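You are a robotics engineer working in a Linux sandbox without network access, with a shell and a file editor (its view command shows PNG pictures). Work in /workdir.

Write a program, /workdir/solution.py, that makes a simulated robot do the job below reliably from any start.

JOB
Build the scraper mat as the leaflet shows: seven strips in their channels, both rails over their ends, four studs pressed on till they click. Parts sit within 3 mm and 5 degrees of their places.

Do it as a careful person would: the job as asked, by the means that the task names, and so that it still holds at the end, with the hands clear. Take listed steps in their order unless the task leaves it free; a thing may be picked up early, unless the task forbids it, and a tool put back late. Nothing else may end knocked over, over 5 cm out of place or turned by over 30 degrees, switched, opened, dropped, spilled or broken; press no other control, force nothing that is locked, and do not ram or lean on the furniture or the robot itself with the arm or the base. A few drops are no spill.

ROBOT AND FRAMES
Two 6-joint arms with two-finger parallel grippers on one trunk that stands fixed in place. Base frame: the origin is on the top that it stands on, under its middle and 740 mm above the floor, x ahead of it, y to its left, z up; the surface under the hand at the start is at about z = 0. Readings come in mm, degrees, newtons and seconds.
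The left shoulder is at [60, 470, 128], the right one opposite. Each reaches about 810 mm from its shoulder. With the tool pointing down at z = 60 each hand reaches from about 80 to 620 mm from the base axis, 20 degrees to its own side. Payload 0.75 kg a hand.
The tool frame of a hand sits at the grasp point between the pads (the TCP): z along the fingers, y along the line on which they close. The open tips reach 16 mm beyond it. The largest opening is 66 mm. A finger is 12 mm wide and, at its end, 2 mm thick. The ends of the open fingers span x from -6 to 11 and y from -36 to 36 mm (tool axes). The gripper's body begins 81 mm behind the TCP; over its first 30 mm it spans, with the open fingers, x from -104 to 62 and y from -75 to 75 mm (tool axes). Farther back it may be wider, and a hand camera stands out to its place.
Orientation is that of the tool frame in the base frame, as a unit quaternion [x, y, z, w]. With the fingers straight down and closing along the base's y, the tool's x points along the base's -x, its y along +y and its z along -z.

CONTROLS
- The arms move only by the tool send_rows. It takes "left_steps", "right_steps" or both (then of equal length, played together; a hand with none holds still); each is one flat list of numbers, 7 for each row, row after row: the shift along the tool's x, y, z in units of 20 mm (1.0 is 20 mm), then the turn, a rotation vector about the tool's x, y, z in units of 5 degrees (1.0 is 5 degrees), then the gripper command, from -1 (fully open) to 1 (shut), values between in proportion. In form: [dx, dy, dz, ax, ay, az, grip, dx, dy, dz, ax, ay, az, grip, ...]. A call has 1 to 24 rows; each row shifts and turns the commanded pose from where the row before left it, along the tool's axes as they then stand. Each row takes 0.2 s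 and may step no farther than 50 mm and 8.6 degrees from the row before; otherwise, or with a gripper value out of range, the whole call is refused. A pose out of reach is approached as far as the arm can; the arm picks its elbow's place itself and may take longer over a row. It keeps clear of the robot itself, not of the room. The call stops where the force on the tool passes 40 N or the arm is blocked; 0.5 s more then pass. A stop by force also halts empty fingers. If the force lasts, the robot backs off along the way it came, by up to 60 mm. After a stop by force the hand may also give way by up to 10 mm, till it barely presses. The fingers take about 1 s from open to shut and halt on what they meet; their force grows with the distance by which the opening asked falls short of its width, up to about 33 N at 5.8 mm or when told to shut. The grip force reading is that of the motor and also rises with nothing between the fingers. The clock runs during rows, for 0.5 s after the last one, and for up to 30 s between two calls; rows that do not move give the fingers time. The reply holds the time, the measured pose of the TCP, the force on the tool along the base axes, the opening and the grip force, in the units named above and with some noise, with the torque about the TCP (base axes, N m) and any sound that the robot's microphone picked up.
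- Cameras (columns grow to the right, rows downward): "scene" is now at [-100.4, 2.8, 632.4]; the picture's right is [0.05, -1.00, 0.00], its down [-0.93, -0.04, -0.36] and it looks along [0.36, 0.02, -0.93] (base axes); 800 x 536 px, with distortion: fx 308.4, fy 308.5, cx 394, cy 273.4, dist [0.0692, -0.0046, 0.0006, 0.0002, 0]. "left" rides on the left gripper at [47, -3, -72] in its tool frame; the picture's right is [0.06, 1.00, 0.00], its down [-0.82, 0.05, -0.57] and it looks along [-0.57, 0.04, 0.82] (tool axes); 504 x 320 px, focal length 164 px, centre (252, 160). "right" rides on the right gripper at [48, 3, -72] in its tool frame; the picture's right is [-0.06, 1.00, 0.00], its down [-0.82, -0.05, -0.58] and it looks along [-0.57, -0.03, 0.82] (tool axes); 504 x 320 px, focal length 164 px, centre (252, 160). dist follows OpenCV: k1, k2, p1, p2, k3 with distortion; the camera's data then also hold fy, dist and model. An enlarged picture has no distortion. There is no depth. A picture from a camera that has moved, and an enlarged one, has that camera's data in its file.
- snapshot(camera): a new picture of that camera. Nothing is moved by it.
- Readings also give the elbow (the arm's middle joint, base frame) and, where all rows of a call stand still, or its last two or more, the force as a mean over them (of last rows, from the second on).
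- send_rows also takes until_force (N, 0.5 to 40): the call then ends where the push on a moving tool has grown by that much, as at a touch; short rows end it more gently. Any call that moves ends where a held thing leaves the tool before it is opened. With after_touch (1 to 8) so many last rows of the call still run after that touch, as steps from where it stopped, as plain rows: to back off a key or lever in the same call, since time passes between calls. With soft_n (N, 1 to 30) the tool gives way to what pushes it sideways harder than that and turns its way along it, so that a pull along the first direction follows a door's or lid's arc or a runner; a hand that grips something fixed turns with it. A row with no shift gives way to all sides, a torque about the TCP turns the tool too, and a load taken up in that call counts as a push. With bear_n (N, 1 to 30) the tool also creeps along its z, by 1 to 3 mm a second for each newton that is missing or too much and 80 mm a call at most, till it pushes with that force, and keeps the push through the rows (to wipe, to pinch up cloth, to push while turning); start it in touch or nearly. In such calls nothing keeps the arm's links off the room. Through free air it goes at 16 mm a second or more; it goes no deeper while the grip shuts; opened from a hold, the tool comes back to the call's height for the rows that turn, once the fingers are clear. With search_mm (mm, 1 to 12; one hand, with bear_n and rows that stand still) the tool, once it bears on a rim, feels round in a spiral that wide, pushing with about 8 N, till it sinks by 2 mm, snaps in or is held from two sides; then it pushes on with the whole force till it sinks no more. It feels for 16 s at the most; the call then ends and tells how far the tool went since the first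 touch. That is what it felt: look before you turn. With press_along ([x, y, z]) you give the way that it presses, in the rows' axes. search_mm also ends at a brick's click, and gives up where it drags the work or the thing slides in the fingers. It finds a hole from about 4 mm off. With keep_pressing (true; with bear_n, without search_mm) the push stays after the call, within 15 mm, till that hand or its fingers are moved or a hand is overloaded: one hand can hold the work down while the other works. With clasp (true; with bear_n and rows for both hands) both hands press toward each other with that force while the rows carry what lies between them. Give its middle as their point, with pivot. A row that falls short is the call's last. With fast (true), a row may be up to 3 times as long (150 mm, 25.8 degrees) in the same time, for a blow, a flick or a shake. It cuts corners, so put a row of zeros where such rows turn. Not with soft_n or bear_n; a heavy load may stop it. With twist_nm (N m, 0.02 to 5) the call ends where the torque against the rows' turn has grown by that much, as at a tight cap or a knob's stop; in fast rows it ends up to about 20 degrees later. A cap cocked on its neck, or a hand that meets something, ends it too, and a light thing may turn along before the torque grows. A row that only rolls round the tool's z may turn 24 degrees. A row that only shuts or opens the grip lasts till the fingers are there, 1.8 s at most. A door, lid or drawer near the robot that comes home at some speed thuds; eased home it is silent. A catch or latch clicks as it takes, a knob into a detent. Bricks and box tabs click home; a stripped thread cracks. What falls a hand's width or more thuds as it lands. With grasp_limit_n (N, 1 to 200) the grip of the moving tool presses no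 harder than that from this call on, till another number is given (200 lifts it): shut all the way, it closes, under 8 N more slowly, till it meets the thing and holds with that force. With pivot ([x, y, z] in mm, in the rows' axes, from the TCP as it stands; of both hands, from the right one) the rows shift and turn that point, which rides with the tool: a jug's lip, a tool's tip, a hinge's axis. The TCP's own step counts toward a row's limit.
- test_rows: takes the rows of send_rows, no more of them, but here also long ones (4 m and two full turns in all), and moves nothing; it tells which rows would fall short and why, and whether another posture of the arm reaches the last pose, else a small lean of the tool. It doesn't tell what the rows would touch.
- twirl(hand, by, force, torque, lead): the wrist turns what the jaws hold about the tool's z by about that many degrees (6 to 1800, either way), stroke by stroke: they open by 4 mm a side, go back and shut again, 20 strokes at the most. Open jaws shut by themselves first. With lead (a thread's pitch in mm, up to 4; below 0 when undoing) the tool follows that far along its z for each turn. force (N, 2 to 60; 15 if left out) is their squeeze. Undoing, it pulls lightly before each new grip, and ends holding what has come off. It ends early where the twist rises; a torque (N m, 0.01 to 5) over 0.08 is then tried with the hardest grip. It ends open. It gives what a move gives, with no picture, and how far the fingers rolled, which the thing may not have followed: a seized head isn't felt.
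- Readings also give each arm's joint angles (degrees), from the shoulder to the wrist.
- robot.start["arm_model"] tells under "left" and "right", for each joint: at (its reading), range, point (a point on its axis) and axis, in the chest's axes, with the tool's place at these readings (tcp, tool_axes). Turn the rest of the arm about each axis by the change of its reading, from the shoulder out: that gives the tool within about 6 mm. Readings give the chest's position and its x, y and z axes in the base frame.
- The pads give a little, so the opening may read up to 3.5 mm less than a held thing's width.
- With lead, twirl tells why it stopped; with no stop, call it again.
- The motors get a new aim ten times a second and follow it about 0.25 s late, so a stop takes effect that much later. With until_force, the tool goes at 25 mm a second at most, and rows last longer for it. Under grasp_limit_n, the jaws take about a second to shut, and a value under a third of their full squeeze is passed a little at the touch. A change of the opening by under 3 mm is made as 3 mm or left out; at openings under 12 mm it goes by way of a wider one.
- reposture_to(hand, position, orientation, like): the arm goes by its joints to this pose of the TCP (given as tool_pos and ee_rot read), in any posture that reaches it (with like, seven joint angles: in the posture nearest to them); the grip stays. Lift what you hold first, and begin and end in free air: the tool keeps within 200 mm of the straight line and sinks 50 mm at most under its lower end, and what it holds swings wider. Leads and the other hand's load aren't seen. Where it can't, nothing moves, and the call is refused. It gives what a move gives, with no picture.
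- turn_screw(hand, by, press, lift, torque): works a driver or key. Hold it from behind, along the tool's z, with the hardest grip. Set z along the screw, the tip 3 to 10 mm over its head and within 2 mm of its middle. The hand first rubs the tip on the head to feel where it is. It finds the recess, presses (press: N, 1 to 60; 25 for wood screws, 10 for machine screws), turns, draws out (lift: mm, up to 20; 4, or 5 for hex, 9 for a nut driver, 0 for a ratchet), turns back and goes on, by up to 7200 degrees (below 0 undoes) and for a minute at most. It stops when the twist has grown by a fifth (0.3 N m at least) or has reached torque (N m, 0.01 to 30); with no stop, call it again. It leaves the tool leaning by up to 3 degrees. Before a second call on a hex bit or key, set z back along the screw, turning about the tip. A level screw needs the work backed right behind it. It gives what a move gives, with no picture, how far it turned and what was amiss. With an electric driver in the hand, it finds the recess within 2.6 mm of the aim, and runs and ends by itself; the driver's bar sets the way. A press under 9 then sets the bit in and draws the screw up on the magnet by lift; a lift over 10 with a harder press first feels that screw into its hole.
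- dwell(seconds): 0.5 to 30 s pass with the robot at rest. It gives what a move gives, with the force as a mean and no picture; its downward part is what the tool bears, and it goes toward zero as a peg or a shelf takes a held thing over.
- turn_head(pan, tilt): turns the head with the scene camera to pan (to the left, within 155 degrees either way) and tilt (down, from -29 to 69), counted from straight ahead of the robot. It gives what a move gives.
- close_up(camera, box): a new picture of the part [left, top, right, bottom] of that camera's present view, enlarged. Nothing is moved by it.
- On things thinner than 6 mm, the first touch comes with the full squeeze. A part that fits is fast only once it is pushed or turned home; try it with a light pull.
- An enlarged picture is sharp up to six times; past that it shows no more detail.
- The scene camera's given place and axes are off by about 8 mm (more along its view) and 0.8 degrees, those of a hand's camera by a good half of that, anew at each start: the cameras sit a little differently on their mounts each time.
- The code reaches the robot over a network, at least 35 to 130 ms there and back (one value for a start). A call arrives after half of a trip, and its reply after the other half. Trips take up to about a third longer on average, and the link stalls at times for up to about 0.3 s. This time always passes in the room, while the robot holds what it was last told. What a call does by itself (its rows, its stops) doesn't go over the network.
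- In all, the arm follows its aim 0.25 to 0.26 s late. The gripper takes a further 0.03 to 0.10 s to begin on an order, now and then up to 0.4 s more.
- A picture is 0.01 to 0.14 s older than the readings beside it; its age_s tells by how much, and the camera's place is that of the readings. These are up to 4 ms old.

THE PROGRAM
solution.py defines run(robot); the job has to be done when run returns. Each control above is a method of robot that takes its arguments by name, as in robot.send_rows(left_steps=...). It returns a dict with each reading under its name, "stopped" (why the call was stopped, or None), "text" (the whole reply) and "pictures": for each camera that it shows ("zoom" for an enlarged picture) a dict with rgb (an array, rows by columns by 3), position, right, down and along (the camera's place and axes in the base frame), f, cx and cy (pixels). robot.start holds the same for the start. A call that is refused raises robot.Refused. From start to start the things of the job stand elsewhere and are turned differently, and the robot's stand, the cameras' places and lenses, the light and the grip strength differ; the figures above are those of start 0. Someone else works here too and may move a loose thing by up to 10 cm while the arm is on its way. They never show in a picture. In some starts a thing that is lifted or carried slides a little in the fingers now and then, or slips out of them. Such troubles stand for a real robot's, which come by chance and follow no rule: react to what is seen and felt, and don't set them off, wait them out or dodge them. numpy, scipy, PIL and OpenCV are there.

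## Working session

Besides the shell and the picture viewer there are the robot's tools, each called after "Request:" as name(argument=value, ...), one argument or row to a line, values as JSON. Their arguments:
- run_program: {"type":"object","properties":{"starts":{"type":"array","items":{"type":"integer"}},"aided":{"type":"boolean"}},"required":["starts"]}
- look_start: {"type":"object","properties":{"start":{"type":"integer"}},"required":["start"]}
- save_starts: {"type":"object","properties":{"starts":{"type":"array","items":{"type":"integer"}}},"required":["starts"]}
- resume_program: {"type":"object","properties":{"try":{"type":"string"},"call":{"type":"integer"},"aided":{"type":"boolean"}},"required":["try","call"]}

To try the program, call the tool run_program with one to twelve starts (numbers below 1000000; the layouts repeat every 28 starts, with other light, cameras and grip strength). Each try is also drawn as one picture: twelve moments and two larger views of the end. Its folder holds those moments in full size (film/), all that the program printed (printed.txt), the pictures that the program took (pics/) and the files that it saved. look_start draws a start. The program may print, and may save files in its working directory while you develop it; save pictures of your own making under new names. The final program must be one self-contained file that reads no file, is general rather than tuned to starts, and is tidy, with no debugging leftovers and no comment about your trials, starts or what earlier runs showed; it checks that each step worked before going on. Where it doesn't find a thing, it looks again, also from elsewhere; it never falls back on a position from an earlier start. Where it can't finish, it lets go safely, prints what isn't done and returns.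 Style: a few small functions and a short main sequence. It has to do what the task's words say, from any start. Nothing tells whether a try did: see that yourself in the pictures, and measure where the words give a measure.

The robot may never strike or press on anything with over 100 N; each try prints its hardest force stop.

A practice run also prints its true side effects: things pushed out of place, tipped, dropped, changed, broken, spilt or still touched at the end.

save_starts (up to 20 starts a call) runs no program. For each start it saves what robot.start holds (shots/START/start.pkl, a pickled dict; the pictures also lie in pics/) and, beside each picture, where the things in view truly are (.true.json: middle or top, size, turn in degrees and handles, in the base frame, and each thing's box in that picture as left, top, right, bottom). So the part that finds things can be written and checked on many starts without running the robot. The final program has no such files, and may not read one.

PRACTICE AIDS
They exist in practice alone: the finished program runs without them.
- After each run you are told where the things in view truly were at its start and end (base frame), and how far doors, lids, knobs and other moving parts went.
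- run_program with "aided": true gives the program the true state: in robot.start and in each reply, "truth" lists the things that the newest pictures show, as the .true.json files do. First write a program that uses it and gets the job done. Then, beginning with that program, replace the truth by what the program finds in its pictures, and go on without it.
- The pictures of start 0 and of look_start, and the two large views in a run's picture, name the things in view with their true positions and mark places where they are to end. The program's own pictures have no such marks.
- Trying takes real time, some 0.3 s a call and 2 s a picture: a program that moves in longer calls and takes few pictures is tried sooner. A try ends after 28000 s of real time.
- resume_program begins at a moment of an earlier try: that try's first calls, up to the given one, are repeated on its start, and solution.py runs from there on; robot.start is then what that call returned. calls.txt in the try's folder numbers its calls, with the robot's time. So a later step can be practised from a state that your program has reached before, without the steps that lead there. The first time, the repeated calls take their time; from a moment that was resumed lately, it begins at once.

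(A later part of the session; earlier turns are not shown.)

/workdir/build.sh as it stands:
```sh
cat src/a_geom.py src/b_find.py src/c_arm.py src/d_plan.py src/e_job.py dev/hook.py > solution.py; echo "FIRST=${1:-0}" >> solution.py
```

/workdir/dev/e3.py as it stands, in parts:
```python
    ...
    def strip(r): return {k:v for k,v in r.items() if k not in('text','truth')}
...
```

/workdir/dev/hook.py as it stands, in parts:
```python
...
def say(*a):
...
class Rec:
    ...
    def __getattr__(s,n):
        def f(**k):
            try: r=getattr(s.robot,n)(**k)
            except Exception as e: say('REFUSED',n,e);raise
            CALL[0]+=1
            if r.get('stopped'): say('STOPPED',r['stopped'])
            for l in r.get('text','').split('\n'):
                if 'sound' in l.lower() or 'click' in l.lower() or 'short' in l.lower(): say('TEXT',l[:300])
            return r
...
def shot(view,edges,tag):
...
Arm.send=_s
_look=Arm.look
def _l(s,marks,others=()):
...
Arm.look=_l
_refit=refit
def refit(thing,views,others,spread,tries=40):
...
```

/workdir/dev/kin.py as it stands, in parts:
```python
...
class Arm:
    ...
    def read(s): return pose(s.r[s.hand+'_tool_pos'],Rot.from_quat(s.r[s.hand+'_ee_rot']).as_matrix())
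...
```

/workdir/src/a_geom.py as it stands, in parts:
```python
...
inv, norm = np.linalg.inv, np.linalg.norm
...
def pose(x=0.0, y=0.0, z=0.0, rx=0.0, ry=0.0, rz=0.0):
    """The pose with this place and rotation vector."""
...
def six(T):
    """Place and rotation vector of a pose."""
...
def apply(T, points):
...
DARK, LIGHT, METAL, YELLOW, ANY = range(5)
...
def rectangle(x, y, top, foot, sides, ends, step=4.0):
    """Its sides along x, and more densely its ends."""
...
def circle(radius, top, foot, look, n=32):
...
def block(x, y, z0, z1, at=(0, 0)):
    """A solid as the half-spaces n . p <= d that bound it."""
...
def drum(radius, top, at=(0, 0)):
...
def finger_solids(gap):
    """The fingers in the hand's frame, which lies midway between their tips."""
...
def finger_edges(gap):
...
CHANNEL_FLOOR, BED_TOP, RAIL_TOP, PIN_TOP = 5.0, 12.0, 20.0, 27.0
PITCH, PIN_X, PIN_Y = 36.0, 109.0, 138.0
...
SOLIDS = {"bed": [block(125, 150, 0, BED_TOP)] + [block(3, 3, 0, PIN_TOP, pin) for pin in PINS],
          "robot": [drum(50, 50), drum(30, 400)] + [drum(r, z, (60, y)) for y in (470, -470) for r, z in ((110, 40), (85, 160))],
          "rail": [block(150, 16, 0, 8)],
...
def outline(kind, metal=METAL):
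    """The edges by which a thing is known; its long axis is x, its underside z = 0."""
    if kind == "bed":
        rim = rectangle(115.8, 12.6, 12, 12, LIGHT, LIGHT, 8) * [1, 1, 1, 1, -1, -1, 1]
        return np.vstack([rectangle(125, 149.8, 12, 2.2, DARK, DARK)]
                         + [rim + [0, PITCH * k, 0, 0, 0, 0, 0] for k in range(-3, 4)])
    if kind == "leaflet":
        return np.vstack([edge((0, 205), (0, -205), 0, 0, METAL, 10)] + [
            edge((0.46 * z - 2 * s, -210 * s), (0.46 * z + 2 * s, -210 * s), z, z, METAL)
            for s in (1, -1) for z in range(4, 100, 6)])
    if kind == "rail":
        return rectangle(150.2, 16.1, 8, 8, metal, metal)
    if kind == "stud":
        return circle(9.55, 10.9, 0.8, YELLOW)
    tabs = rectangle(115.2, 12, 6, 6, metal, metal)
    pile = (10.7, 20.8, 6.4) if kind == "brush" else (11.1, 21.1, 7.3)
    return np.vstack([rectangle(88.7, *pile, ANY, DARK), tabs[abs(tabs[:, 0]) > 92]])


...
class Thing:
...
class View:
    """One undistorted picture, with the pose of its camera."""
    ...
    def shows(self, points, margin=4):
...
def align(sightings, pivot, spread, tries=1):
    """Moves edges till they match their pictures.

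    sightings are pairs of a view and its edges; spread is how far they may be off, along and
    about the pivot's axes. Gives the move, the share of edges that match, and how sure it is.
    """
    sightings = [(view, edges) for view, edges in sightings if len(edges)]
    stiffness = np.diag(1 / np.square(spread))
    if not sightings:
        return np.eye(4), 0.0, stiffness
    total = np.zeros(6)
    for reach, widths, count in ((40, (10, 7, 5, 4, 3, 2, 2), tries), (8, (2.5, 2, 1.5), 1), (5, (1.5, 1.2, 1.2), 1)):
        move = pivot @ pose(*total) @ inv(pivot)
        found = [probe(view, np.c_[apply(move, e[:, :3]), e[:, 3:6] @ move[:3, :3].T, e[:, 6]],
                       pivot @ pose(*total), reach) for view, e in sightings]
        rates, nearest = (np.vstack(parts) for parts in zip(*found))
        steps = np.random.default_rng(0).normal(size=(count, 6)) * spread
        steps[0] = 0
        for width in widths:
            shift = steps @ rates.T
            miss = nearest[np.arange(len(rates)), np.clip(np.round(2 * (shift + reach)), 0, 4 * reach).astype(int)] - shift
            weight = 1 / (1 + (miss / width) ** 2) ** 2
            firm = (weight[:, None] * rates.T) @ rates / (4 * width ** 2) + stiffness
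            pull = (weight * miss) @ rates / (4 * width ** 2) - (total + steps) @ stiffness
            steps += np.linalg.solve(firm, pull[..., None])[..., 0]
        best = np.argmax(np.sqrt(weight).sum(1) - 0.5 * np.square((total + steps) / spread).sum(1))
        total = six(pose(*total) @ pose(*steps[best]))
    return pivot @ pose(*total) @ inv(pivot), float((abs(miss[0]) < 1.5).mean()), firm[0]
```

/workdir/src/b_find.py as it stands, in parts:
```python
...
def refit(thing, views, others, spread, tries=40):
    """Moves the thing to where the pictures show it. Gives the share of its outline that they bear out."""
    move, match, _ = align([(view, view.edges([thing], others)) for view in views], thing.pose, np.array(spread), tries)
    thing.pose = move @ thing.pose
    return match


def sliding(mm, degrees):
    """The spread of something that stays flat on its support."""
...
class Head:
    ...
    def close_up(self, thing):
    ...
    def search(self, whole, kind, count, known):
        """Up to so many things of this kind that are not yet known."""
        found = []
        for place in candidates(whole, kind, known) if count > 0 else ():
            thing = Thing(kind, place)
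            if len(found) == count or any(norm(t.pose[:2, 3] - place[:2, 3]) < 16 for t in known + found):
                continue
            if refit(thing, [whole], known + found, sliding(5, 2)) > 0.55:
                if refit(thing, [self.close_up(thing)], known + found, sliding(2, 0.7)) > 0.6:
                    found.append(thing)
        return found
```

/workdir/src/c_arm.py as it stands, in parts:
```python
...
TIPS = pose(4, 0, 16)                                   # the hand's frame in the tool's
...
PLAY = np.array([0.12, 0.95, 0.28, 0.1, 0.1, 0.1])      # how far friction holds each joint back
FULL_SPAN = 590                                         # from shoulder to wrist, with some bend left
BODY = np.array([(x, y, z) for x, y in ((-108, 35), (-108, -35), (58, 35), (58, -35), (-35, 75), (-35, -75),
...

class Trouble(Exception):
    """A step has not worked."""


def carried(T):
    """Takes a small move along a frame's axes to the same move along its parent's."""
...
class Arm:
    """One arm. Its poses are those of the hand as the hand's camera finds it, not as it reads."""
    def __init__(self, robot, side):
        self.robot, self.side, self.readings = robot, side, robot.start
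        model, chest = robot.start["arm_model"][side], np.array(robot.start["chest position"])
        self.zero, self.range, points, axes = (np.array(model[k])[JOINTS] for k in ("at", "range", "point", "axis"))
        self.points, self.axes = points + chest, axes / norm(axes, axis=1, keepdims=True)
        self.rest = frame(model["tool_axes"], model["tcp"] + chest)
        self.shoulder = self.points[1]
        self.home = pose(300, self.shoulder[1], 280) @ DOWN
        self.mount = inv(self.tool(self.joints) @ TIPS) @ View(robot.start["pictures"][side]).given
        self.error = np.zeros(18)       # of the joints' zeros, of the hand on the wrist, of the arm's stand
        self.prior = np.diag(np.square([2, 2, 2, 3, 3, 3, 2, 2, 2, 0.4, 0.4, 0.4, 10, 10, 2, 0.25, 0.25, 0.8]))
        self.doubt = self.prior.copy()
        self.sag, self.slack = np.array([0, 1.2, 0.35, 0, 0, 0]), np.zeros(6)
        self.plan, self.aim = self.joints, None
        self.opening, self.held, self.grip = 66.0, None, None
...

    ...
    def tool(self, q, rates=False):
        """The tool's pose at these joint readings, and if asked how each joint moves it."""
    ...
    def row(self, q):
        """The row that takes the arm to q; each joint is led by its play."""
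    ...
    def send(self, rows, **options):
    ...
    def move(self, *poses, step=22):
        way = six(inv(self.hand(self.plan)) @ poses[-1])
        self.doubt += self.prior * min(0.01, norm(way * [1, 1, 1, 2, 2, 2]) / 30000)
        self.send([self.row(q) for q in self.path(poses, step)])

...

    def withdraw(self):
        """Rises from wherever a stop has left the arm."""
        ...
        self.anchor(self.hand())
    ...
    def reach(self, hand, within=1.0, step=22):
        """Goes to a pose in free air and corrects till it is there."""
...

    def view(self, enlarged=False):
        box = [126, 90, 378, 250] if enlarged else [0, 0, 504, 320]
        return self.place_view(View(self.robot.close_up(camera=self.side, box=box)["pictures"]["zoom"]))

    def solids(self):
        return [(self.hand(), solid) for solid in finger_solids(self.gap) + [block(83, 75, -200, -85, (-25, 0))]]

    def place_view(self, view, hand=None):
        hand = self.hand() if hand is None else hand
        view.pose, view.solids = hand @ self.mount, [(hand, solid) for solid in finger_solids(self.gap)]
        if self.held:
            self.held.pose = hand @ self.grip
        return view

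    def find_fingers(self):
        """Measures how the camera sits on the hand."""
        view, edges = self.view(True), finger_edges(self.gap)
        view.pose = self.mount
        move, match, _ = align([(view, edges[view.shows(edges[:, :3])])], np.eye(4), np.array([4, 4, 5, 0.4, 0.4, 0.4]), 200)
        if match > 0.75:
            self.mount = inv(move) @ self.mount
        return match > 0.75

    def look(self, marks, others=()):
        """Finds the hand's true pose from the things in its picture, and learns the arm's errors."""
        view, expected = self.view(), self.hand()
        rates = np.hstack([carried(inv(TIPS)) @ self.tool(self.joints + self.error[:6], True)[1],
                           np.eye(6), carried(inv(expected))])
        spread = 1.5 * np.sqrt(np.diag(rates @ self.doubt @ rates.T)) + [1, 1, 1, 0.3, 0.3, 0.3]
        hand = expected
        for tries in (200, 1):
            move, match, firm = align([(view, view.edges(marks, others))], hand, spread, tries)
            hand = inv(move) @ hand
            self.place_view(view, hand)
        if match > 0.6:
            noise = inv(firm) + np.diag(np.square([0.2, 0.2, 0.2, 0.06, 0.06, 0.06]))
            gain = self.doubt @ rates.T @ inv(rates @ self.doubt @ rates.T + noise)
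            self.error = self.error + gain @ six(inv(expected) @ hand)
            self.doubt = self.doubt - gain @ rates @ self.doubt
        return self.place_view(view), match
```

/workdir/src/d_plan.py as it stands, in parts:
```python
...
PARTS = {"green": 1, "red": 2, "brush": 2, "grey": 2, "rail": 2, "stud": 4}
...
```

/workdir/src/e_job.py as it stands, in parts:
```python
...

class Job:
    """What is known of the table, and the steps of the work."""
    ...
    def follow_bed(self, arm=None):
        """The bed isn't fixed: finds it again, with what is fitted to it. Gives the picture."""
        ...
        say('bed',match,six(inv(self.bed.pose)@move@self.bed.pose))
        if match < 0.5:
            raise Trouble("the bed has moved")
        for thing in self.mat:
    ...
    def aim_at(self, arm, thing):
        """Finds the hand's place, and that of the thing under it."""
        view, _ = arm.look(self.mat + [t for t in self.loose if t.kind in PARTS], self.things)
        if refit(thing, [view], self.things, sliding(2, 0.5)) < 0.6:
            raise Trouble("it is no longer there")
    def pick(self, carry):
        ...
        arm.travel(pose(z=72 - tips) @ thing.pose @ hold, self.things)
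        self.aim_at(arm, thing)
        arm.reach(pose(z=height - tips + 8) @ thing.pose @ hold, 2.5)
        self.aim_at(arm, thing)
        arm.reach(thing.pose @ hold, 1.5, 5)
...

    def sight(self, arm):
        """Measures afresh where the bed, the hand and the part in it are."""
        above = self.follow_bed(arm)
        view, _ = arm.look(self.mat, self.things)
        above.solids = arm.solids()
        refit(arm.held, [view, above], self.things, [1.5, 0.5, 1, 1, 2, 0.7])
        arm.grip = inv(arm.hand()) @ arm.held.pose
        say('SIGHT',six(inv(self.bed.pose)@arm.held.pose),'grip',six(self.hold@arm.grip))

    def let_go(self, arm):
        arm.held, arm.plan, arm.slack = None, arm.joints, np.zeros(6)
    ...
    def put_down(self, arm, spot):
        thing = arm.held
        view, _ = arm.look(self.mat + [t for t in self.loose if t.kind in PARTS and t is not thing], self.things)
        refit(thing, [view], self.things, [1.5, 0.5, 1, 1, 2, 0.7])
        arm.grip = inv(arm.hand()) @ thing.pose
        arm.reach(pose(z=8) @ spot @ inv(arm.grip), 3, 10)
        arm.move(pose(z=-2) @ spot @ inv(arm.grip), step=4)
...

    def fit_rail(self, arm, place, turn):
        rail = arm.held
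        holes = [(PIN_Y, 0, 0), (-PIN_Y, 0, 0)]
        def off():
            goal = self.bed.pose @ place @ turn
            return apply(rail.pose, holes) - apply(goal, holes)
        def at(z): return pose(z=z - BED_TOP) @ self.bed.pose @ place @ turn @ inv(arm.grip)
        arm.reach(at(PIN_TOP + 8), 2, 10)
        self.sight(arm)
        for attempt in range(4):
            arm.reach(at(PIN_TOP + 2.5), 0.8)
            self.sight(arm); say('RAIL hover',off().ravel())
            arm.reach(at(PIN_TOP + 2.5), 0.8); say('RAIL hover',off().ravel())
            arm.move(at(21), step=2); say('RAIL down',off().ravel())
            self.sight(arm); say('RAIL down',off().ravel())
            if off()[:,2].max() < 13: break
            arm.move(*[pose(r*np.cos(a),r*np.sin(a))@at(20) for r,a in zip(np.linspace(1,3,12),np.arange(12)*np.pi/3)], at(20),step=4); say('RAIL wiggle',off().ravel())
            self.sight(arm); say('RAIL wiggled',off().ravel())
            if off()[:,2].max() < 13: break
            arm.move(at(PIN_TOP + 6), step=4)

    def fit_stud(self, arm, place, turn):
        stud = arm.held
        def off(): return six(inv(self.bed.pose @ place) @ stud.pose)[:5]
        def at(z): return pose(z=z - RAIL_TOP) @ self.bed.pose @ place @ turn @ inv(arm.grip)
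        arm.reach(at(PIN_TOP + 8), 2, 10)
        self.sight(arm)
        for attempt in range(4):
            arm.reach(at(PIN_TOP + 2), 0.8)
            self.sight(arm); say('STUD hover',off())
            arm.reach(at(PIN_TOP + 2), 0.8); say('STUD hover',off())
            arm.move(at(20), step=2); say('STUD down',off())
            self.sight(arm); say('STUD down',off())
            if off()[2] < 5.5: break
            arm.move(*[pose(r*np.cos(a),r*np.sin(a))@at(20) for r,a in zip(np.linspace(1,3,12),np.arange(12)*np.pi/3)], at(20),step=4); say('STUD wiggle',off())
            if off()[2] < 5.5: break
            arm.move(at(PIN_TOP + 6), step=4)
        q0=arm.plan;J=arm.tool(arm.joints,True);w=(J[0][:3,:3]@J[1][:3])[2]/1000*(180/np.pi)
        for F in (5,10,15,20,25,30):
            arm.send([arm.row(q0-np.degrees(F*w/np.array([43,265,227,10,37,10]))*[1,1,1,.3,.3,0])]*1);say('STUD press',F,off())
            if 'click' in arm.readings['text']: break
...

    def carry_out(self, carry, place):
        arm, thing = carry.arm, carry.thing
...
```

View /tmp/m.png

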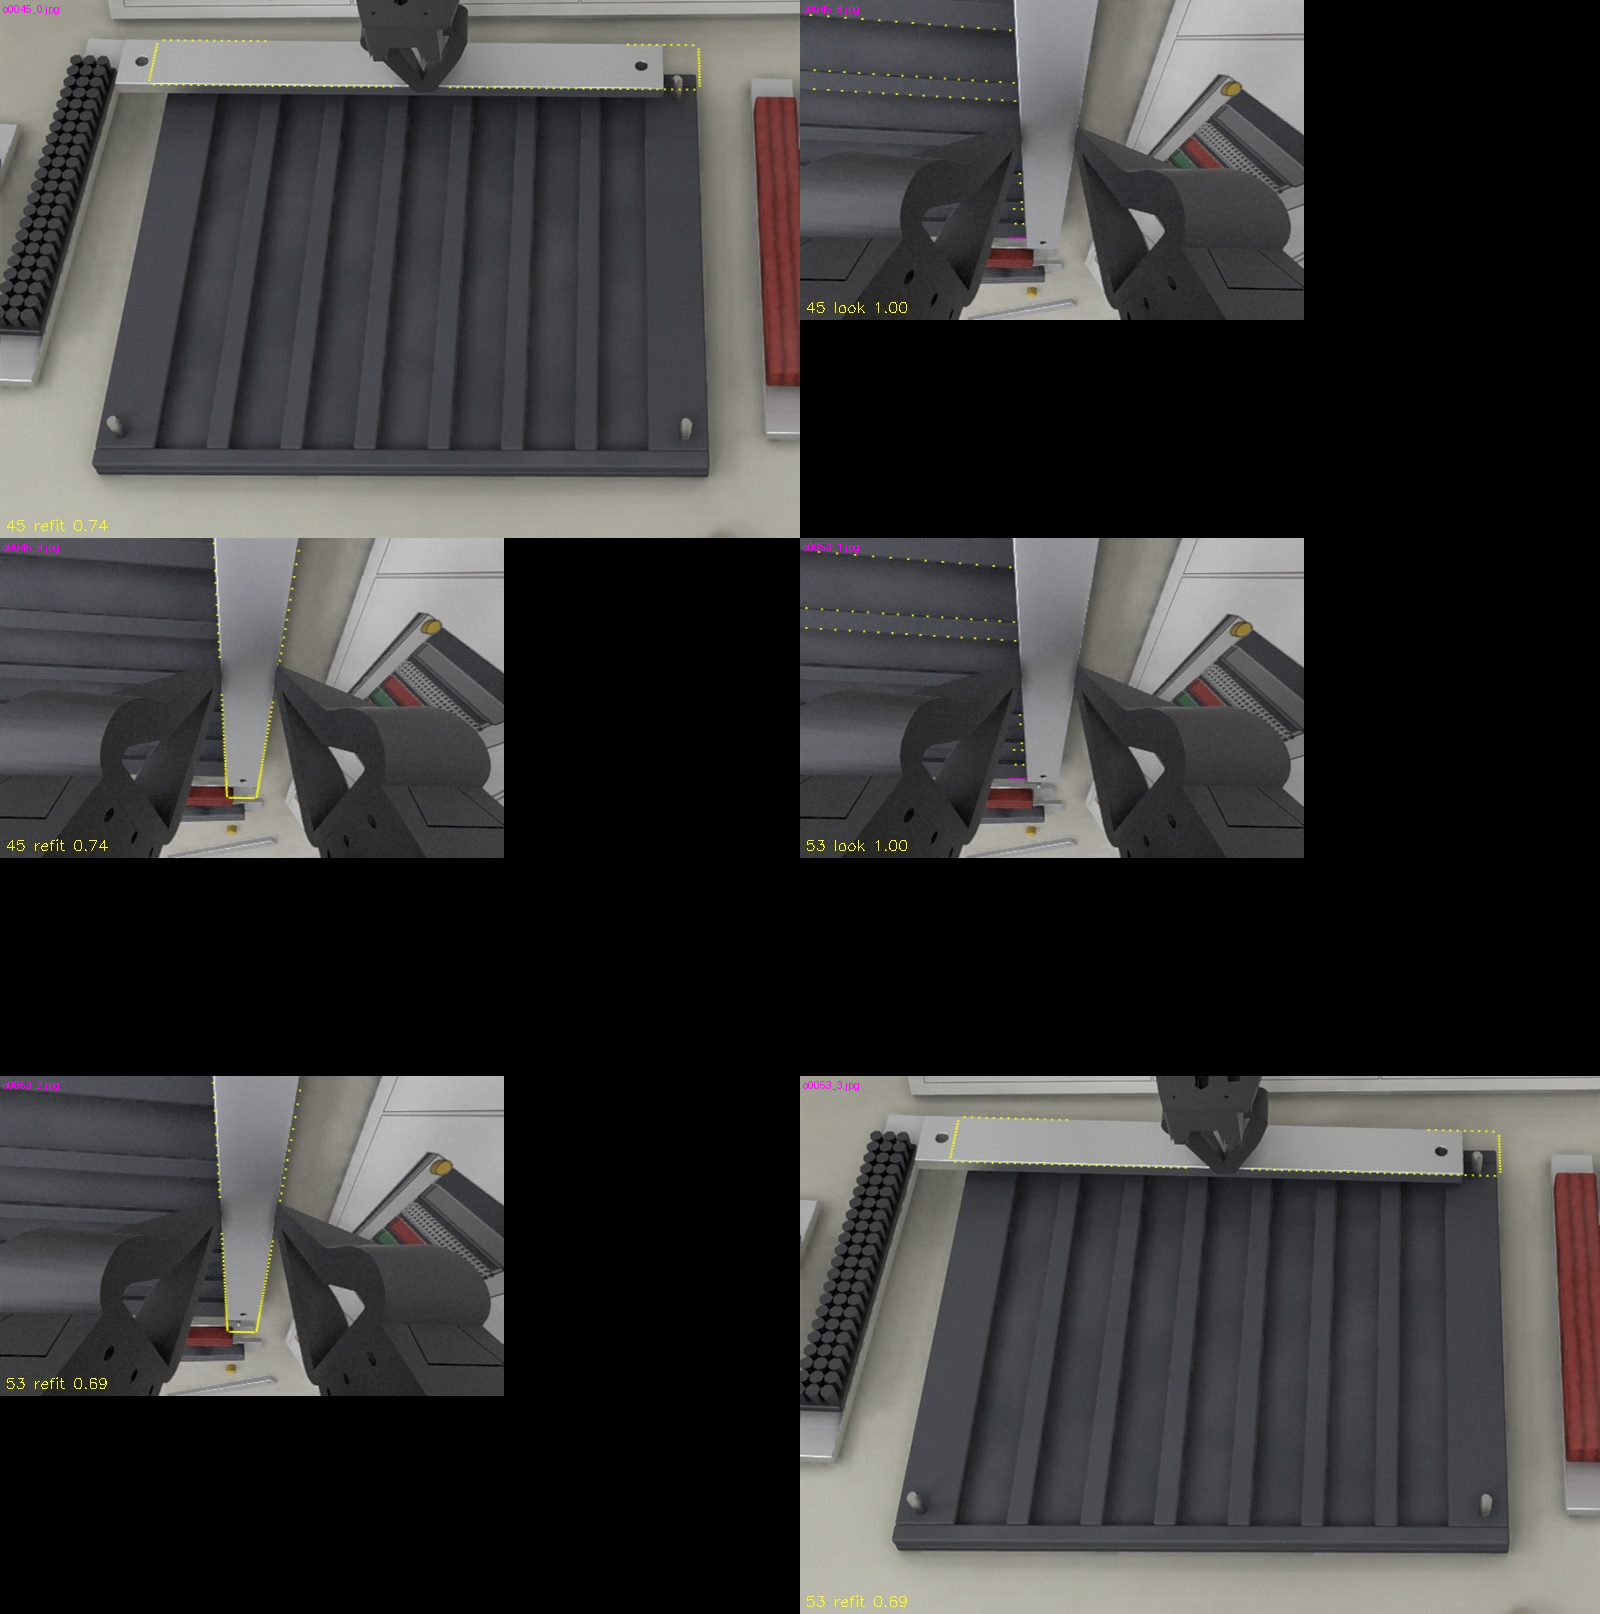

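```bash
cd /workdir && ls runs/012_start18/pics | head -30 | tr '\n' ' '; cat runs/012_start18/printed.txt | head -5; cat dev/t6.py; python dev/mont.py 1 1.6 $(ls runs/012_start18/pics/*zoom*.png | sed -n 3p)
```

```text
000_left.json 000_left.png 000_right.json 000_right.png 000_scene.json 000_scene.png 002_zoom.json 002_zoom.png 004_zoom.json 004_zoom.png 007_scene.json 007_scene.png 008_zoom.json 008_zoom.png 009_zoom.json 009_zoom.png 010_zoom.json 010_zoom.png 011_zoom.json 011_zoom.png 012_zoom.json 012_zoom.png 013_zoom.json 013_zoom.png 014_zoom.json 014_zoom.png 015_zoom.json 015_zoom.png 016_zoom.json 016_zoom.png Traceback (most recent call last):
  File "<frozen runpy>", line 203, in _run_module_as_main
  File "<frozen runpy>", line 88, in _run_code
import sys;sys.path[:0]=['/workdir/dev','/workdir/src']
from dbg import *;import time
exec(open('src/a_geom.py').read()+open('src/b_find.py').read())
class FH(Head):
    def view(s,points=None):
        vs=[View(z) for z in D['zooms']+[D['scene']]]
        for v in vs: v.pose=v.given@s.error
        return vs[-1] if points is None else next((v for v in vs if v.shows(points).all()),vs[-1])
_r=refit
def refit(t,*a):
    m=_r(t,*a);LOG.append((t.kind,t.pose[:2,3].round(),round(m,2)));return m
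for f in sorted(glob.glob('runs/009_*/data.pkl')+glob.glob('runs/010_*/data.pkl')):
    s=int(f.split('start')[1].split('/')[0]);D=pickle.load(open(f,'rb'));LOG=[]
    tl=truth_list(s)
    if s==12: tl[-1]=('bed',345,100,0)
    t0=time.time();h=FH(None);bed=h.find_bed();things=[bed];whole=h.view()
    for k,n in dict(leaflet=1,green=1,red=2,brush=2,grey=2,rail=2,stud=4).items(): things+=h.search(whole,k,n,things)
    b=[t for t in tl if t[0]=='bed'][0];W=pose(b[1],b[2])@inv(bed.pose);errs=[]
    for k,x,y,a in tl:
        e=[np.r_[(W@t.pose)[:2,3]-[x,y],(heading(W@t.pose)-a+90)%180-90 if k!='stud' else 0] for t in things if t.kind==k]
        errs.append(min(e,key=norm) if e else np.full(3,99))
    lf=[six(W@t.pose)[[0,1,5]] for t in things if t.kind=='leaflet']
    print(s,len(things),'bed',six(W)[[0,1,5]],'max',abs(np.array(errs)).max(0),'leaf',lf,'%.1fs'%(time.time()-t0),len(LOG),[l for l in LOG if l[2]<.8])
```

View /tmp/m.png

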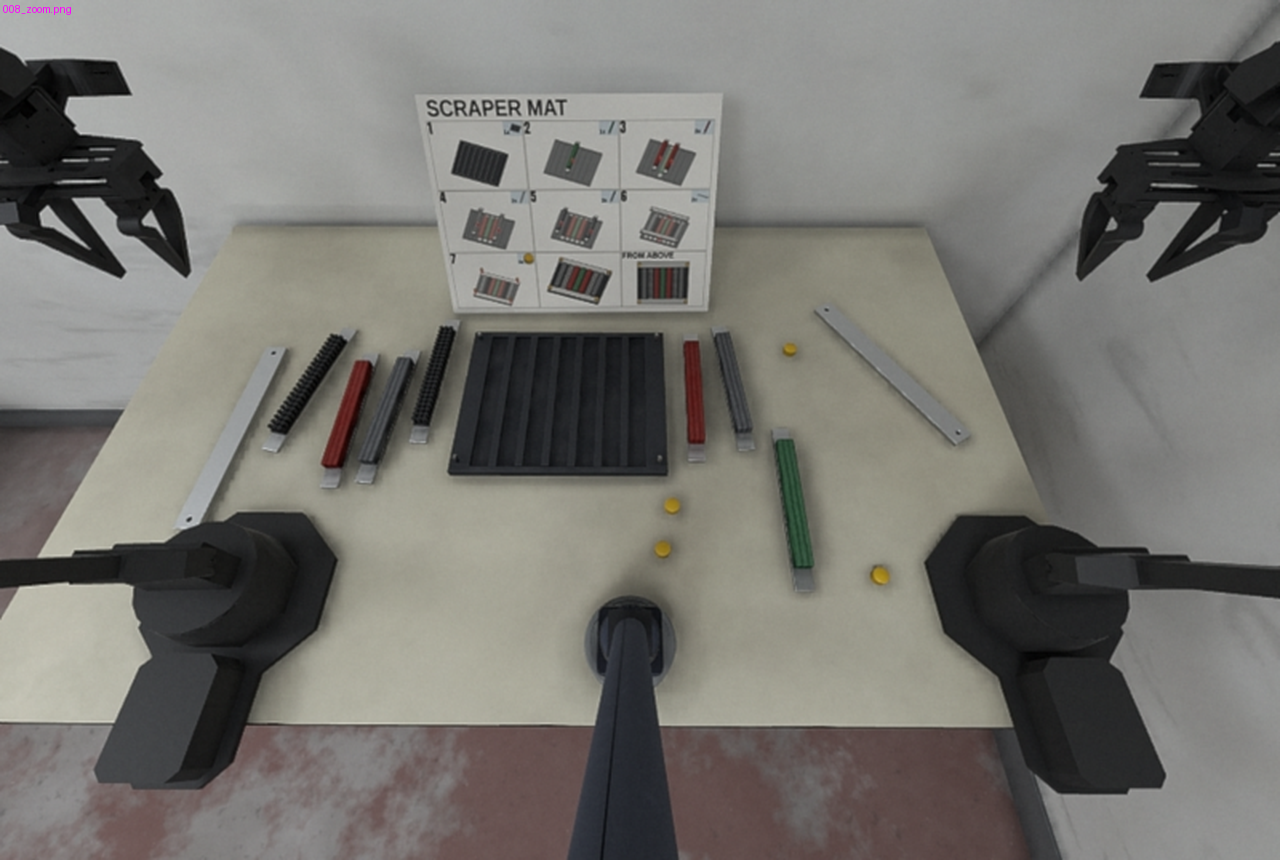

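```bash
cd /workdir && python - <<'E'
a=open('src/a_geom.py').read()
a=a.replace('''"robot": [drum(50, 50), drum(30, 400)] + [drum(r, z, (60, y)) for y in (470, -470) for r, z in ((110, 40), (85, 160))],''',
'''"robot": [drum(52, 30), drum(26, 160)] + [drum(radius, top, (60, y)) for y in (470, -470)
                                                    for radius, top in ((102, 22), (68, 80), (45, 160))],''')
a=a.replace('''        return rectangle(150.2, 16.1, 8, 8, metal, metal)
''','''        holes = [circle(3.7, 8, 8, DARK, 12) + [x, 0, 0, 0, 0, 0, 0] for x in (PIN_Y, -PIN_Y)]
        return np.vstack([rectangle(150.2, 16.1, 8, 8, metal, metal), *holes])
''')
a=a.replace('''    about the pivot's axes. Gives the move, the share of edges that match, and how sure it is.
''','''    about the pivot's axes. Gives the move, the shares of the edges across the pivot's x and y
    that match, and how sure the move is.
''')
a=a.replace("return np.eye(4), 0.0, stiffness","return np.eye(4), np.zeros(2), stiffness")
a=a.replace('''    return pivot @ pose(*total) @ inv(pivot), float((abs(miss[0]) < 1.5).mean()), firm[0]''',
'''    telling = abs(rates[:, :2]) + 1e-4
    return pivot @ pose(*total) @ inv(pivot), (abs(miss[0]) < 1.5) @ telling / telling.sum(0), firm[0]''')
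open('src/a_geom.py','w').write(a)

b=open('src/b_find.py').read()
b=b.replace('''    thing.pose = move @ thing.pose
    return match
''','''    thing.pose = move @ thing.pose
    return match.min()
''')
b=b.replace('''if refit(thing, [whole], known + found, sliding(5, 2)) > 0.55:
                if refit(thing, [self.close_up(thing)], known + found, sliding(2, 0.7)) > 0.6:''','''if refit(thing, [whole], known + found, sliding(8, 2), 100) > 0.45:
                if refit(thing, [self.close_up(thing)], known + found, sliding(2, 0.7)) > 0.5:''')
open('src/b_find.py','w').write(b)
E
sed -i 's/things=\[bed\];whole/things=[bed,Thing("robot",pose())];whole/' dev/t6.py; python dev/t6.py 2>&1 | sed 's/array//g' | cut -c1-330
```

```text
0 16 bed [ 3.97  6.74 -0.34] max [1.51 0.69 0.6 ] leaf [([486.26,  49.85,  -0.15])] 7.3s 31 [('bed', ([287.,  44.]), np.float64(0.42)), ('grey', ([387., 311.]), np.float64(0.65))]
1 16 bed [-6.38  3.07  0.41] max [1.37 1.29 0.32] leaf [([513.56,  43.24,   2.46])] 8.0s 32 [('bed', ([345.,  -7.]), np.float64(0.41)), ('leaflet', ([352., 855.]), np.float64(0.0)), ('grey', ([370., 294.]), np.float64(0.75))]
10 16 bed [ 6.44 -2.9  -0.41] max [0.99 1.1  0.49] leaf [([536.31, 100.3 ,  -0.45])] 7.7s 31 [('bed', ([336., 104.]), np.float64(0.58))]
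11 16 bed [ 1.89  2.03 -0.4 ] max [0.93 0.73 0.46] leaf [([536.44,  99.71,   0.02])] 8.9s 31 [('bed', ([330.,  98.]), np.float64(0.4))]
2 16 bed [-9.38  1.62  0.61] max [1.31 0.46 0.55] leaf [([502.65, 123.58,  -0.76])] 7.7s 31 [('bed', ([352.,  93.]), np.float64(0.58))]
3 16 bed [ 1.25  4.11 -0.85] max [1.09 0.77 0.48] leaf [([536.08,  49.93,  -0.15])] 6.7s 31 []
4 16 bed [-3.16 -2.3  -0.74] max [1.02 0.91 0.47] leaf [([516.38, 206.16,   4.85])] 6.6s 31 [('bed', ([344., 106.]), np.float64(0.58)), ('leaflet', ([517., 215.]), np.float64(0.78))]
5 16 bed [ 3.14 -7.9   0.28] max [0.88 0.82 0.47] leaf [([512.63, 104.43,  -1.13])] 6.0s 31 [('bed', ([338., 105.]), np.float64(0.52))]
6 16 bed [ 5.03  3.03 -0.02] max [1.28 1.21 0.5 ] leaf [([508.59,  71.74,   1.37])] 6.5s 31 [('bed', ([337.,  96.]), np.float64(0.58))]
7 16 bed [ 1.91 -2.67  0.39] max [1.04 1.22 0.61] leaf [([530.37,  85.14,   1.  ])] 6.6s 31 [('bed', ([348., 102.]), np.float64(0.49))]
8 16 bed [-10.51  -4.79   0.42] max [1.   0.68 0.4 ] leaf [([518.75, 218.35,  -3.57])] 6.4s 31 [('bed', ([347.,  99.]), np.float64(0.26))]
9 16 bed [14.96  9.66  0.3 ] max [1.29 1.13 0.56] leaf [([499.89,  53.3 ,  -1.47])] 6.5s 31 []
12 16 bed [ 4.84 -0.69  0.41] max [1.2  0.82 0.54] leaf [([525.51, 115.  ,  -1.07])] 6.9s 31 [('bed', ([338.,  97.]), np.float64(0.58))]
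14 16 bed [-5.18 -7.79 -0.74] max [1.18 0.65 0.6 ] leaf [([533.03, 105.45,  -0.43])] 6.6s 32 [('bed', ([350., 113.]), np.float64(0.58)), ('rail', ([304., 584.]), np.float64(0.0))]
16 16 bed [ 6.52  0.11 -0.12] max [1.16 0.68 0.42] leaf [([524.85,  78.89,   0.83])] 6.6s 31 [('bed', ([338., 100.]), np.float64(0.58))]
23 16 bed [ 3.74 -3.18  0.04] max [1.04 1.   0.47] leaf [([509.84, 159.22,   2.08])] 6.5s 31 [('bed', ([338., 102.]), np.float64(0.55))]
```

```bash
cd /workdir && python - <<'E'
c=open('src/c_arm.py').read()
old=c[c.index('    def view(self, enlarged'):]
new='''    def view(self, enlarged=False):
        box = [126, 90, 378, 250] if enlarged else [0, 0, 504, 320]
        return self.attach(View(self.robot.close_up(camera=self.side, box=box)["pictures"]["zoom"]))

    def attach(self, view):
        """Puts the hand's picture, and the part in the hand, where the hand is now known to be."""
        hand = self.hand()
        view.pose, view.solids = hand @ self.mount, [(hand, solid) for solid in finger_solids(self.gap)]
        if self.held:
            self.held.pose = hand @ self.grip
        return view

    def solids(self):
        return [(self.hand(), solid) for solid in finger_solids(self.gap) + [block(83, 75, -200, -85, (-25, 0))]]

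    def find_fingers(self):
        """Measures how the camera sits on the hand."""
        view, edges = self.view(True), finger_edges(self.gap)
        view.pose = self.mount
        move, match, _ = align([(view, edges[view.shows(edges[:, :3])])], np.eye(4), np.array([4, 4, 5, 0.4, 0.4, 0.4]), 200)
        if match.min() > 0.7:
            self.mount = inv(move) @ self.mount
        return match.min() > 0.7

    def rates(self):
        """How the errors move the hand along its own axes."""
        joints = carried(inv(TIPS)) @ self.tool(self.joints + self.error[:6], True)[1]
        return np.hstack([joints, np.eye(6), carried(inv(self.hand())), np.zeros((6, 6))])

    def learn(self, view, edges, pivot, rates, tries):
        """One step of a Kalman filter on the errors; rates tell how they move the edges about the pivot."""
        doubt = rates @ self.doubt @ rates.T + BLUR
        spread = 1.5 * np.sqrt(np.diag(doubt)) + [1, 1, 1, 0.3, 0.3, 0.3]
        move, match, firm = align([(view, edges)], pivot, spread, tries)
        if match.mean() > 0.5:
            told = firm - np.diag(1 / spread ** 2)
            gain = self.doubt @ rates.T @ inv(told @ doubt + np.eye(6))
            change = gain @ firm @ six(inv(pivot) @ move @ pivot)
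            self.error, self.doubt = self.error + change[:18], self.doubt - gain @ told @ rates @ self.doubt
            if self.held:
                self.grip = self.grip @ pose(*change[18:])
        return match

    def look(self, marks, others):
        """Finds the hand's true pose from the things in its picture. Gives the picture."""
        view = self.view()
        self.doubt[6:12, 6:12] += BLUR
        for widen in (0, 0.1, 0.5):
            self.doubt += widen * UNKNOWN
            for tries in (200, 1):
                match = self.learn(view, view.edges(marks, others), self.hand(), -self.rates(), tries)
                self.attach(view)
            if match.mean() > 0.6:
                return view
        raise Trouble("the hand's camera doesn't show what it should")

    def take(self, thing, hold):
        """The closing fingers have centred the thing and set it straight between them."""
        self.held = thing
        self.grip = inv(hold) @ pose(*six(hold @ inv(self.hand()) @ thing.pose) * [1, 0, 1, 0, 1, 0])
        self.doubt[18:], self.doubt[:, 18:] = 0, 0

    def watch_part(self, view, above, others):
        """Finds how the part now sits in the fingers, in the hand's picture and in one from above."""
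        self.doubt[18:, 18:] += SLIDE
        slide, matches = np.eye(6, 24, 18), []
        for picture in (view, above):
            above.solids = self.solids()
            rates = slide if picture is view else slide + carried(inv(self.grip)) @ self.rates()
            matches.append(self.learn(picture, picture.edges([self.held], others), self.held.pose, rates, 100))
            self.attach(view)
        return np.max(matches, 0).min()
'''
c=c.replace(old,new)
c=c.replace('''        self.prior = np.diag(np.square([2, 2, 2, 3, 3, 3, 2, 2, 2, 0.4, 0.4, 0.4, 10, 10, 2, 0.25, 0.25, 0.8]))
        self.doubt = self.prior.copy()
''','''        self.doubt = UNKNOWN.copy()     # of these, and of the held part's pose in the fingers
''')
c=c.replace("self.doubt += self.prior * min","self.doubt += UNKNOWN * min")
c=c.replace('''

class Trouble''','''UNKNOWN = np.diag(np.square([2, 2, 2, 3, 3, 3, 2, 2, 2, 0.4, 0.4, 0.4, 10, 10, 2, 0.25, 0.25, 0.8] + [0] * 6))
BLUR = np.diag(np.square([0.2, 0.2, 0.2, 0.06, 0.06, 0.06]))      # what a picture can't resolve
SLIDE = np.diag(np.square([1.5, 0.1, 0.6, 0.2, 1.5, 0.1]))        # how a part may shift in the fingers


class Trouble''')
c=c.replace('''    def withdraw(self):''','''    def push(self, base, newtons):
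        """Presses straight down: each joint is led from its place by as much as that force bends it."""
        T, rates = self.tool(base, True)
        goal = base - newtons * GIVE * (T[2, :3] @ rates[:3])
        count = int(abs(goal - self.plan).max() / 0.5) + 1
        self.send([self.row(q) for q in np.linspace(self.plan, goal, count + 1)[1:]])

    def withdraw(self):''')
c=c.replace('''FULL_SPAN =''','''GIVE = np.array([0, 0.0124, 0.0145, 0.03, 0.03, 0])     # how soft the joints are
FULL_SPAN =''')
open('src/c_arm.py','w').write(c)

e=open('src/e_job.py').read()
e=e.replace("        if match < 0.5:\n            raise Trouble(\"the bed has moved\")","        if match.mean() < 0.4:\n            raise Trouble(\"the bed has moved\")")
e=e.replace("view, _ = arm.look(self.mat + [t for t in self.loose if t.kind in PARTS], self.things)\n        if refit(thing, [view], self.things, sliding(2, 0.5)) < 0.6:","view = arm.look(self.mat + [t for t in self.loose if t.kind in PARTS], self.things)\n        if refit(thing, [view], self.things, sliding(2, 0.5)) < 0.5:")
e=e.replace('''        self.aim_at(arm, thing)
        arm.held, arm.grip = thing, inv(arm.hand()) @ thing.pose
''','''        arm.take(thing, hold)
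''')
e=e[:e.index('    def sight(')]+'''    def sight(self, arm):
        """Measures afresh where the bed, the hand and the part in it are."""
        above = self.follow_bed(arm)
        m = arm.watch_part(arm.look(self.mat, self.things), above, self.things)
        say('SIGHT %.2f'%m,six(inv(self.bed.pose)@arm.held.pose),'grip',six(self.hold@arm.grip))

'''+e[e.index('    def let_go('):]
e=e.replace('''        view, _ = arm.look(self.mat + [t for t in self.loose if t.kind in PARTS and t is not thing], self.things)
        refit(thing, [view], self.things, [1.5, 0.5, 1, 1, 2, 0.7])
        arm.grip = inv(arm.hand()) @ thing.pose
''','''        view = arm.look(self.mat + [t for t in self.loose if t.kind in PARTS and t is not thing], self.things)
        arm.watch_part(view, self.head.close_up(thing), self.things)
''')
e=e[:e.index('    def fit_rail(')]+'''    def fit_rail(self, arm, place, turn):
        rail = arm.held
        holes = np.array([(PIN_Y, 0, 0), (-PIN_Y, 0, 0)])
        def off():
            goal = self.bed.pose @ place @ turn
            return apply(rail.pose, holes) - apply(goal, holes)
        def at(z): return pose(z=z - BED_TOP) @ self.bed.pose @ place @ turn
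        arm.reach(at(PIN_TOP + 10) @ inv(arm.grip), 2, 10)
        for attempt in range(3):
            self.sight(arm)
            arm.reach(at(PIN_TOP + 3) @ inv(arm.grip), 1)
            self.sight(arm); say('RAIL hover',off().ravel())
            hold = inv(arm.grip)
            arm.reach(at(PIN_TOP + 3) @ hold, 0.8); say('RAIL hover',off().ravel())
            arm.move(at(24) @ hold, step=2); say('RAIL down',off().ravel())
            arm.move(at(15) @ hold, step=3); say('RAIL down',off().ravel())
            for sweep in range(3):
                self.sight(arm); say('RAIL seen',off().ravel())
                heights = off()[:, 2]
                if heights.max() < 11.5: return
                if heights.min() < 10:
                    pivot = pose(*holes[heights.argmin()])
                    turns = [pivot @ pose(rz=a * (1 + sweep)) @ inv(pivot) for a in (1, -1, 0)]
                    arm.move(*[at(14) @ T @ hold for T in turns], step=0.6); say('RAIL swing',off().ravel())
                else:
                    arm.move(*[at(15) @ T @ hold for T in spiral(3)], step=4); say('RAIL wiggle',off().ravel())
            arm.move(at(PIN_TOP + 10) @ inv(arm.grip), step=4)

    def fit_stud(self, arm, place, turn):
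        stud = arm.held
        def off(): return six(inv(self.bed.pose @ place) @ stud.pose)[:5]
        def at(z): return pose(z=z - RAIL_TOP) @ self.bed.pose @ place @ turn @ inv(arm.grip)
        arm.reach(at(PIN_TOP + 8), 2, 10)
        for attempt in range(4):
            self.sight(arm)
            arm.reach(at(PIN_TOP + 2), 0.8); say('STUD hover',off())
            arm.move(at(19), step=2); say('STUD down',off())
            for shift in spiral(3.5)[1::2]:
                if off()[2] < 4: break
                arm.move(shift @ at(18), step=0.7); say('STUD wiggle',shift[:2,3],off())
            if off()[2] < 4: break
            arm.move(at(PIN_TOP + 6), step=4)
        self.sight(arm)
        base=arm.joints
        for F in (8,14,20,26,32):
            arm.push(base,F);say('STUD press',F,off(),arm.readings[arm.side+'_force'])
            if 'click' in arm.readings['text']: break
        arm.push(base,0);say('STUD eased',off())
        self.sight(arm)

'''+e[e.index('    def carry_out('):]
e=e.replace('''class Job:''','''def spiral(radius):
    return [pose(r * np.cos(a), r * np.sin(a)) for r, a in zip(np.linspace(1, radius, 18), np.arange(18) * np.pi / 4)]


class Job:''')
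open('src/e_job.py','w').write(e)

h=open('dev/hook.py').read()
old=h[h.index('_look=Arm.look'):h.index('_refit=refit')]
new='''_learn=Arm.learn
def _l(s,view,edges,pivot,rates,tries):
    h=s.hand();g=s.grip;m=_learn(s,view,edges,pivot,rates,tries)
    say('  learn',s.side[0],tries,'match %.2f %.2f'%tuple(m),len(edges),'shift',s.hand()[:3,3]-h[:3,3],np.array2string(six(s.hand()@inv(h))[3:],precision=2),'' if not s.held else six(inv(g)@s.grip))
    if tries==1: shot(view,edges,'look %.2f %.2f'%tuple(m))
    if tries==100: shot(view,view.edges([Thing(s.held.kind,(s.hand() if rates[:,:18].any() else h)@s.grip,s.held.on_bed)]),'held %.2f %.2f'%tuple(m))
    return m
Arm.learn=_l
'''
h=h.replace(old,new)
h=h.replace("if 'sound' in l.lower() or 'click' in l.lower() or 'short' in l.lower(): say('TEXT',l[:300])","if l.strip() and not l.startswith(('left_','right_','clock','chest','head pan')) and n in('send_rows','dwell','reposture_to'): say('TEXT',l[:300])")
open('dev/hook.py','w').write(h)
E
sh build.sh 0; python -c "import solution"
```

```text
(no output)
```

Request:
run_program(
  starts=[18,22,1],
)

```text
start 18: the program crashed; ended at 422 s after 346 calls; force stops 0; side effects: none; picture: runs/013_start18/film.png
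truly, at the start (base frame, mm): grey felt strip middle [374.0, -151.0, 11.0], turned -84.0 degrees; black brush strip middle [384.0, 297.0, 11.0], turned -92.0 degrees; red felt strip middle [315.0, 408.0, 11.0], turned -90.0 degrees; green felt strip middle [180.0, -212.0, 11.0], turned -90.0 degrees; red felt strip middle [356.0, -92.0, 11.0], turned -91.0 degrees; black brush strip middle [368.0, 482.0, 11.0], turned -103.0 degrees; grey felt strip middle [321.0, 353.0, 11.0], turned -95.0 degrees; locking rail middle [290.0, 566.0, 4.0], turned -3.0 degrees; locking rail middle [406.0, -393.0, 4.0], turned -149.0 degrees; yellow press stud middle [175.0, -54.0, 6.0], turned 3.0 degrees; yellow press stud middle [440.0, -249.0, 6.0], turned 119.0 degrees; yellow press stud middle [116.0, -40.0, 6.0], turned -138.0 degrees; yellow press stud middle [83.0, -307.0, 6.0], turned -50.0 degrees; rubber mat bed middle [345.0, 100.0, 14.0], turned -90.0 degrees; leaflet middle [616.0, 86.0, 133.0], turned -89.0 degrees
truly, at the end (base frame, mm): grey felt strip middle [364.0, -5.0, 16.0], turned -90.0 degrees; black brush strip middle [363.0, 32.0, 16.0], turned -90.0 degrees; red felt strip middle [363.0, 139.0, 16.0], turned -90.0 degrees; green felt strip middle [364.0, 104.0, 16.0], turned 90.0 degrees; red felt strip middle [363.0, 68.0, 16.0], turned 90.0 degrees; black brush strip middle [363.0, 175.0, 16.0], turned -90.0 degrees; grey felt strip middle [362.0, 212.0, 16.0], turned -90.0 degrees; locking rail middle [464.0, 97.0, 31.0], turned -90.0 degrees; locking rail middle [229.0, 109.0, 11.0], turned -90.0 degrees; yellow press stud middle [175.0, -54.0, 6.0], turned 3.0 degrees; yellow press stud middle [440.0, -249.0, 6.0], turned 119.0 degrees;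 yellow press stud middle [116.0, -40.0, 6.0], turned -138.0 degrees; yellow press stud middle [83.0, -307.0, 6.0], turned -50.0 degrees
Traceback (most recent call last):
  File "solution.py", line 1011, in run
    try: _run(Rec(robot))
         ~~~~^^^^^^^^^^^^
  File "solution.py", line 952, in run
    carry = next_carry(job.arms, parts, job.bed.pose @ place, job.things)
  File "solution.py", line 738, in next_carry
    if min(cost for cost, _ in options) > RELAY:
       ~~~^^^^^^^^^^^^^^^^^^^^^^^^^^^^^
ValueError: min() iterable argument is empty

start 22: the program crashed; ended at 383 s after 322 calls; force stops 0; side effects: none; picture: runs/013_start22/film.png
truly, at the start (base frame, mm): grey felt strip middle [350.0, -197.0, 11.0], turned -88.0 degrees; black brush strip middle [304.0, 231.0, 11.0], turned -92.0 degrees; red felt strip middle [416.0, 381.0, 11.0], turned -94.0 degrees; green felt strip middle [337.0, -297.0, 11.0], turned -119.0 degrees; red felt strip middle [283.0, -135.0, 11.0], turned -90.0 degrees; black brush strip middle [416.0, 452.0, 11.0], turned -99.0 degrees; grey felt strip middle [458.0, 321.0, 11.0], turned 89.0 degrees; locking rail middle [439.0, 609.0, 4.0], turned -177.0 degrees; locking rail middle [365.0, -440.0, 4.0], turned -10.0 degrees; yellow press stud middle [146.0, 82.0, 6.0], turned -53.0 degrees; yellow press stud middle [142.0, -34.0, 6.0], turned -178.0 degrees; yellow press stud middle [594.0, -215.0, 6.0], turned 69.0 degrees; yellow press stud middle [98.0, -94.0, 6.0], turned -124.0 degrees; rubber mat bed middle [345.0, 50.0, 14.0], turned -90.0 degrees; leaflet middle [616.0, 52.0, 133.0], turned -88.0 degrees
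truly, at the end (base frame, mm): grey felt strip middle [344.0, -58.0, 16.0], turned -90.0 degrees; black brush strip middle [344.0, -21.0, 16.0], turned -90.0 degrees; red felt strip middle [345.0, 87.0, 16.0], turned -90.0 degrees; green felt strip middle [344.0, 51.0, 16.0], turned 90.0 degrees; red felt strip middle [345.0, 15.0, 16.0], turned -90.0 degrees; black brush strip middle [345.0, 123.0, 16.0], turned -90.0 degrees; grey felt strip middle [345.0, 159.0, 16.0], turned 90.0 degrees; locking rail middle [452.0, 50.0, 16.0], turned 90.0 degrees; locking rail middle [237.0, 55.0, 31.0], turned 90.0 degrees; yellow press stud middle [146.0, 82.0, 6.0], turned -53.0 degrees; yellow press stud middle [142.0, -34.0, 6.0], turned -178.0 degrees; yellow press stud middle [594.0, -215.0, 6.0], turned 69.0 degrees; yellow press stud middle [98.0, -94.0, 6.0], turned -124.0 degrees
Traceback (most recent call last):
  File "solution.py", line 1011, in run
    try: _run(Rec(robot))
         ~~~~^^^^^^^^^^^^
  File "solution.py", line 952, in run
    carry = next_carry(job.arms, parts, job.bed.pose @ place, job.things)
  File "solution.py", line 738, in next_carry
    if min(cost for cost, _ in options) > RELAY:
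       ~~~^^^^^^^^^^^^^^^^^^^^^^^^^^^^^
ValueError: min() iterable argument is empty

start 1: the program crashed; ended at 445 s after 392 calls; force stops 0; side effects: none; picture: runs/013_start1/film.png
truly, at the start (base frame, mm): grey felt strip middle [396.0, -258.0, 11.0], turned -86.0 degrees; black brush strip middle [324.0, 231.0, 11.0], turned -83.0 degrees; red felt strip middle [368.0, 558.0, 11.0], turned 111.0 degrees; green felt strip middle [293.0, -355.0, 11.0], turned -92.0 degrees; red felt strip middle [273.0, -192.0, 11.0], turned -88.0 degrees; black brush strip middle [340.0, 372.0, 11.0], turned -93.0 degrees; grey felt strip middle [361.0, 300.0, 11.0], turned -96.0 degrees; locking rail middle [352.0, 436.0, 4.0], turned -176.0 degrees; locking rail middle [320.0, -474.0, 4.0], turned -16.0 degrees; yellow press stud middle [123.0, -142.0, 6.0], turned -44.0 degrees; yellow press stud middle [588.0, -341.0, 6.0], turned 33.0 degrees; yellow press stud middle [448.0, -195.0, 6.0], turned 63.0 degrees; yellow press stud middle [209.0, -264.0, 6.0], turned 37.0 degrees; rubber mat bed middle [345.0, 0.0, 14.0], turned -90.0 degrees; leaflet middle [606.0, 48.0, 133.0], turned -87.0 degrees
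truly, at the end (base frame, mm): grey felt strip middle [343.0, -109.0, 16.0], turned -90.0 degrees; black brush strip middle [344.0, -73.0, 16.0], turned 90.0 degrees; red felt strip middle [344.0, 35.0, 16.0], turned 90.0 degrees; green felt strip middle [344.0, -1.0, 16.0], turned -90.0 degrees; red felt strip middle [344.0, -37.0, 16.0], turned -90.0 degrees; black brush strip middle [344.0, 71.0, 16.0], turned -90.0 degrees; grey felt strip middle [345.0, 107.0, 16.0], turned -90.0 degrees; locking rail middle [211.0, -4.0, 11.0], turned 90.0 degrees; locking rail middle [451.0, -2.0, 16.0], turned -90.0 degrees; yellow press stud middle [123.0, -142.0, 6.0], turned -44.0 degrees; yellow press stud middle [588.0, -341.0, 6.0], turned 33.0 degrees; yellow press stud middle [448.0, -195.0, 6.0], turned 63.0 degrees; yellow press stud middle [209.0, -264.0, 6.0], turned 37.0 degrees
Traceback (most recent call last):
  File "solution.py", line 1011, in run
    try: _run(Rec(robot))
         ~~~~^^^^^^^^^^^^
  File "solution.py", line 950, in run
    job.survey()
    ~~~~~~~~~~^^
  File "solution.py", line 805, in survey
    self.follow_bed()
    ~~~~~~~~~~~~~~~^^
  File "solution.py", line 799, in follow_bed
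    raise Trouble("the bed has moved")
<run_path>.Trouble: the bed has moved
```

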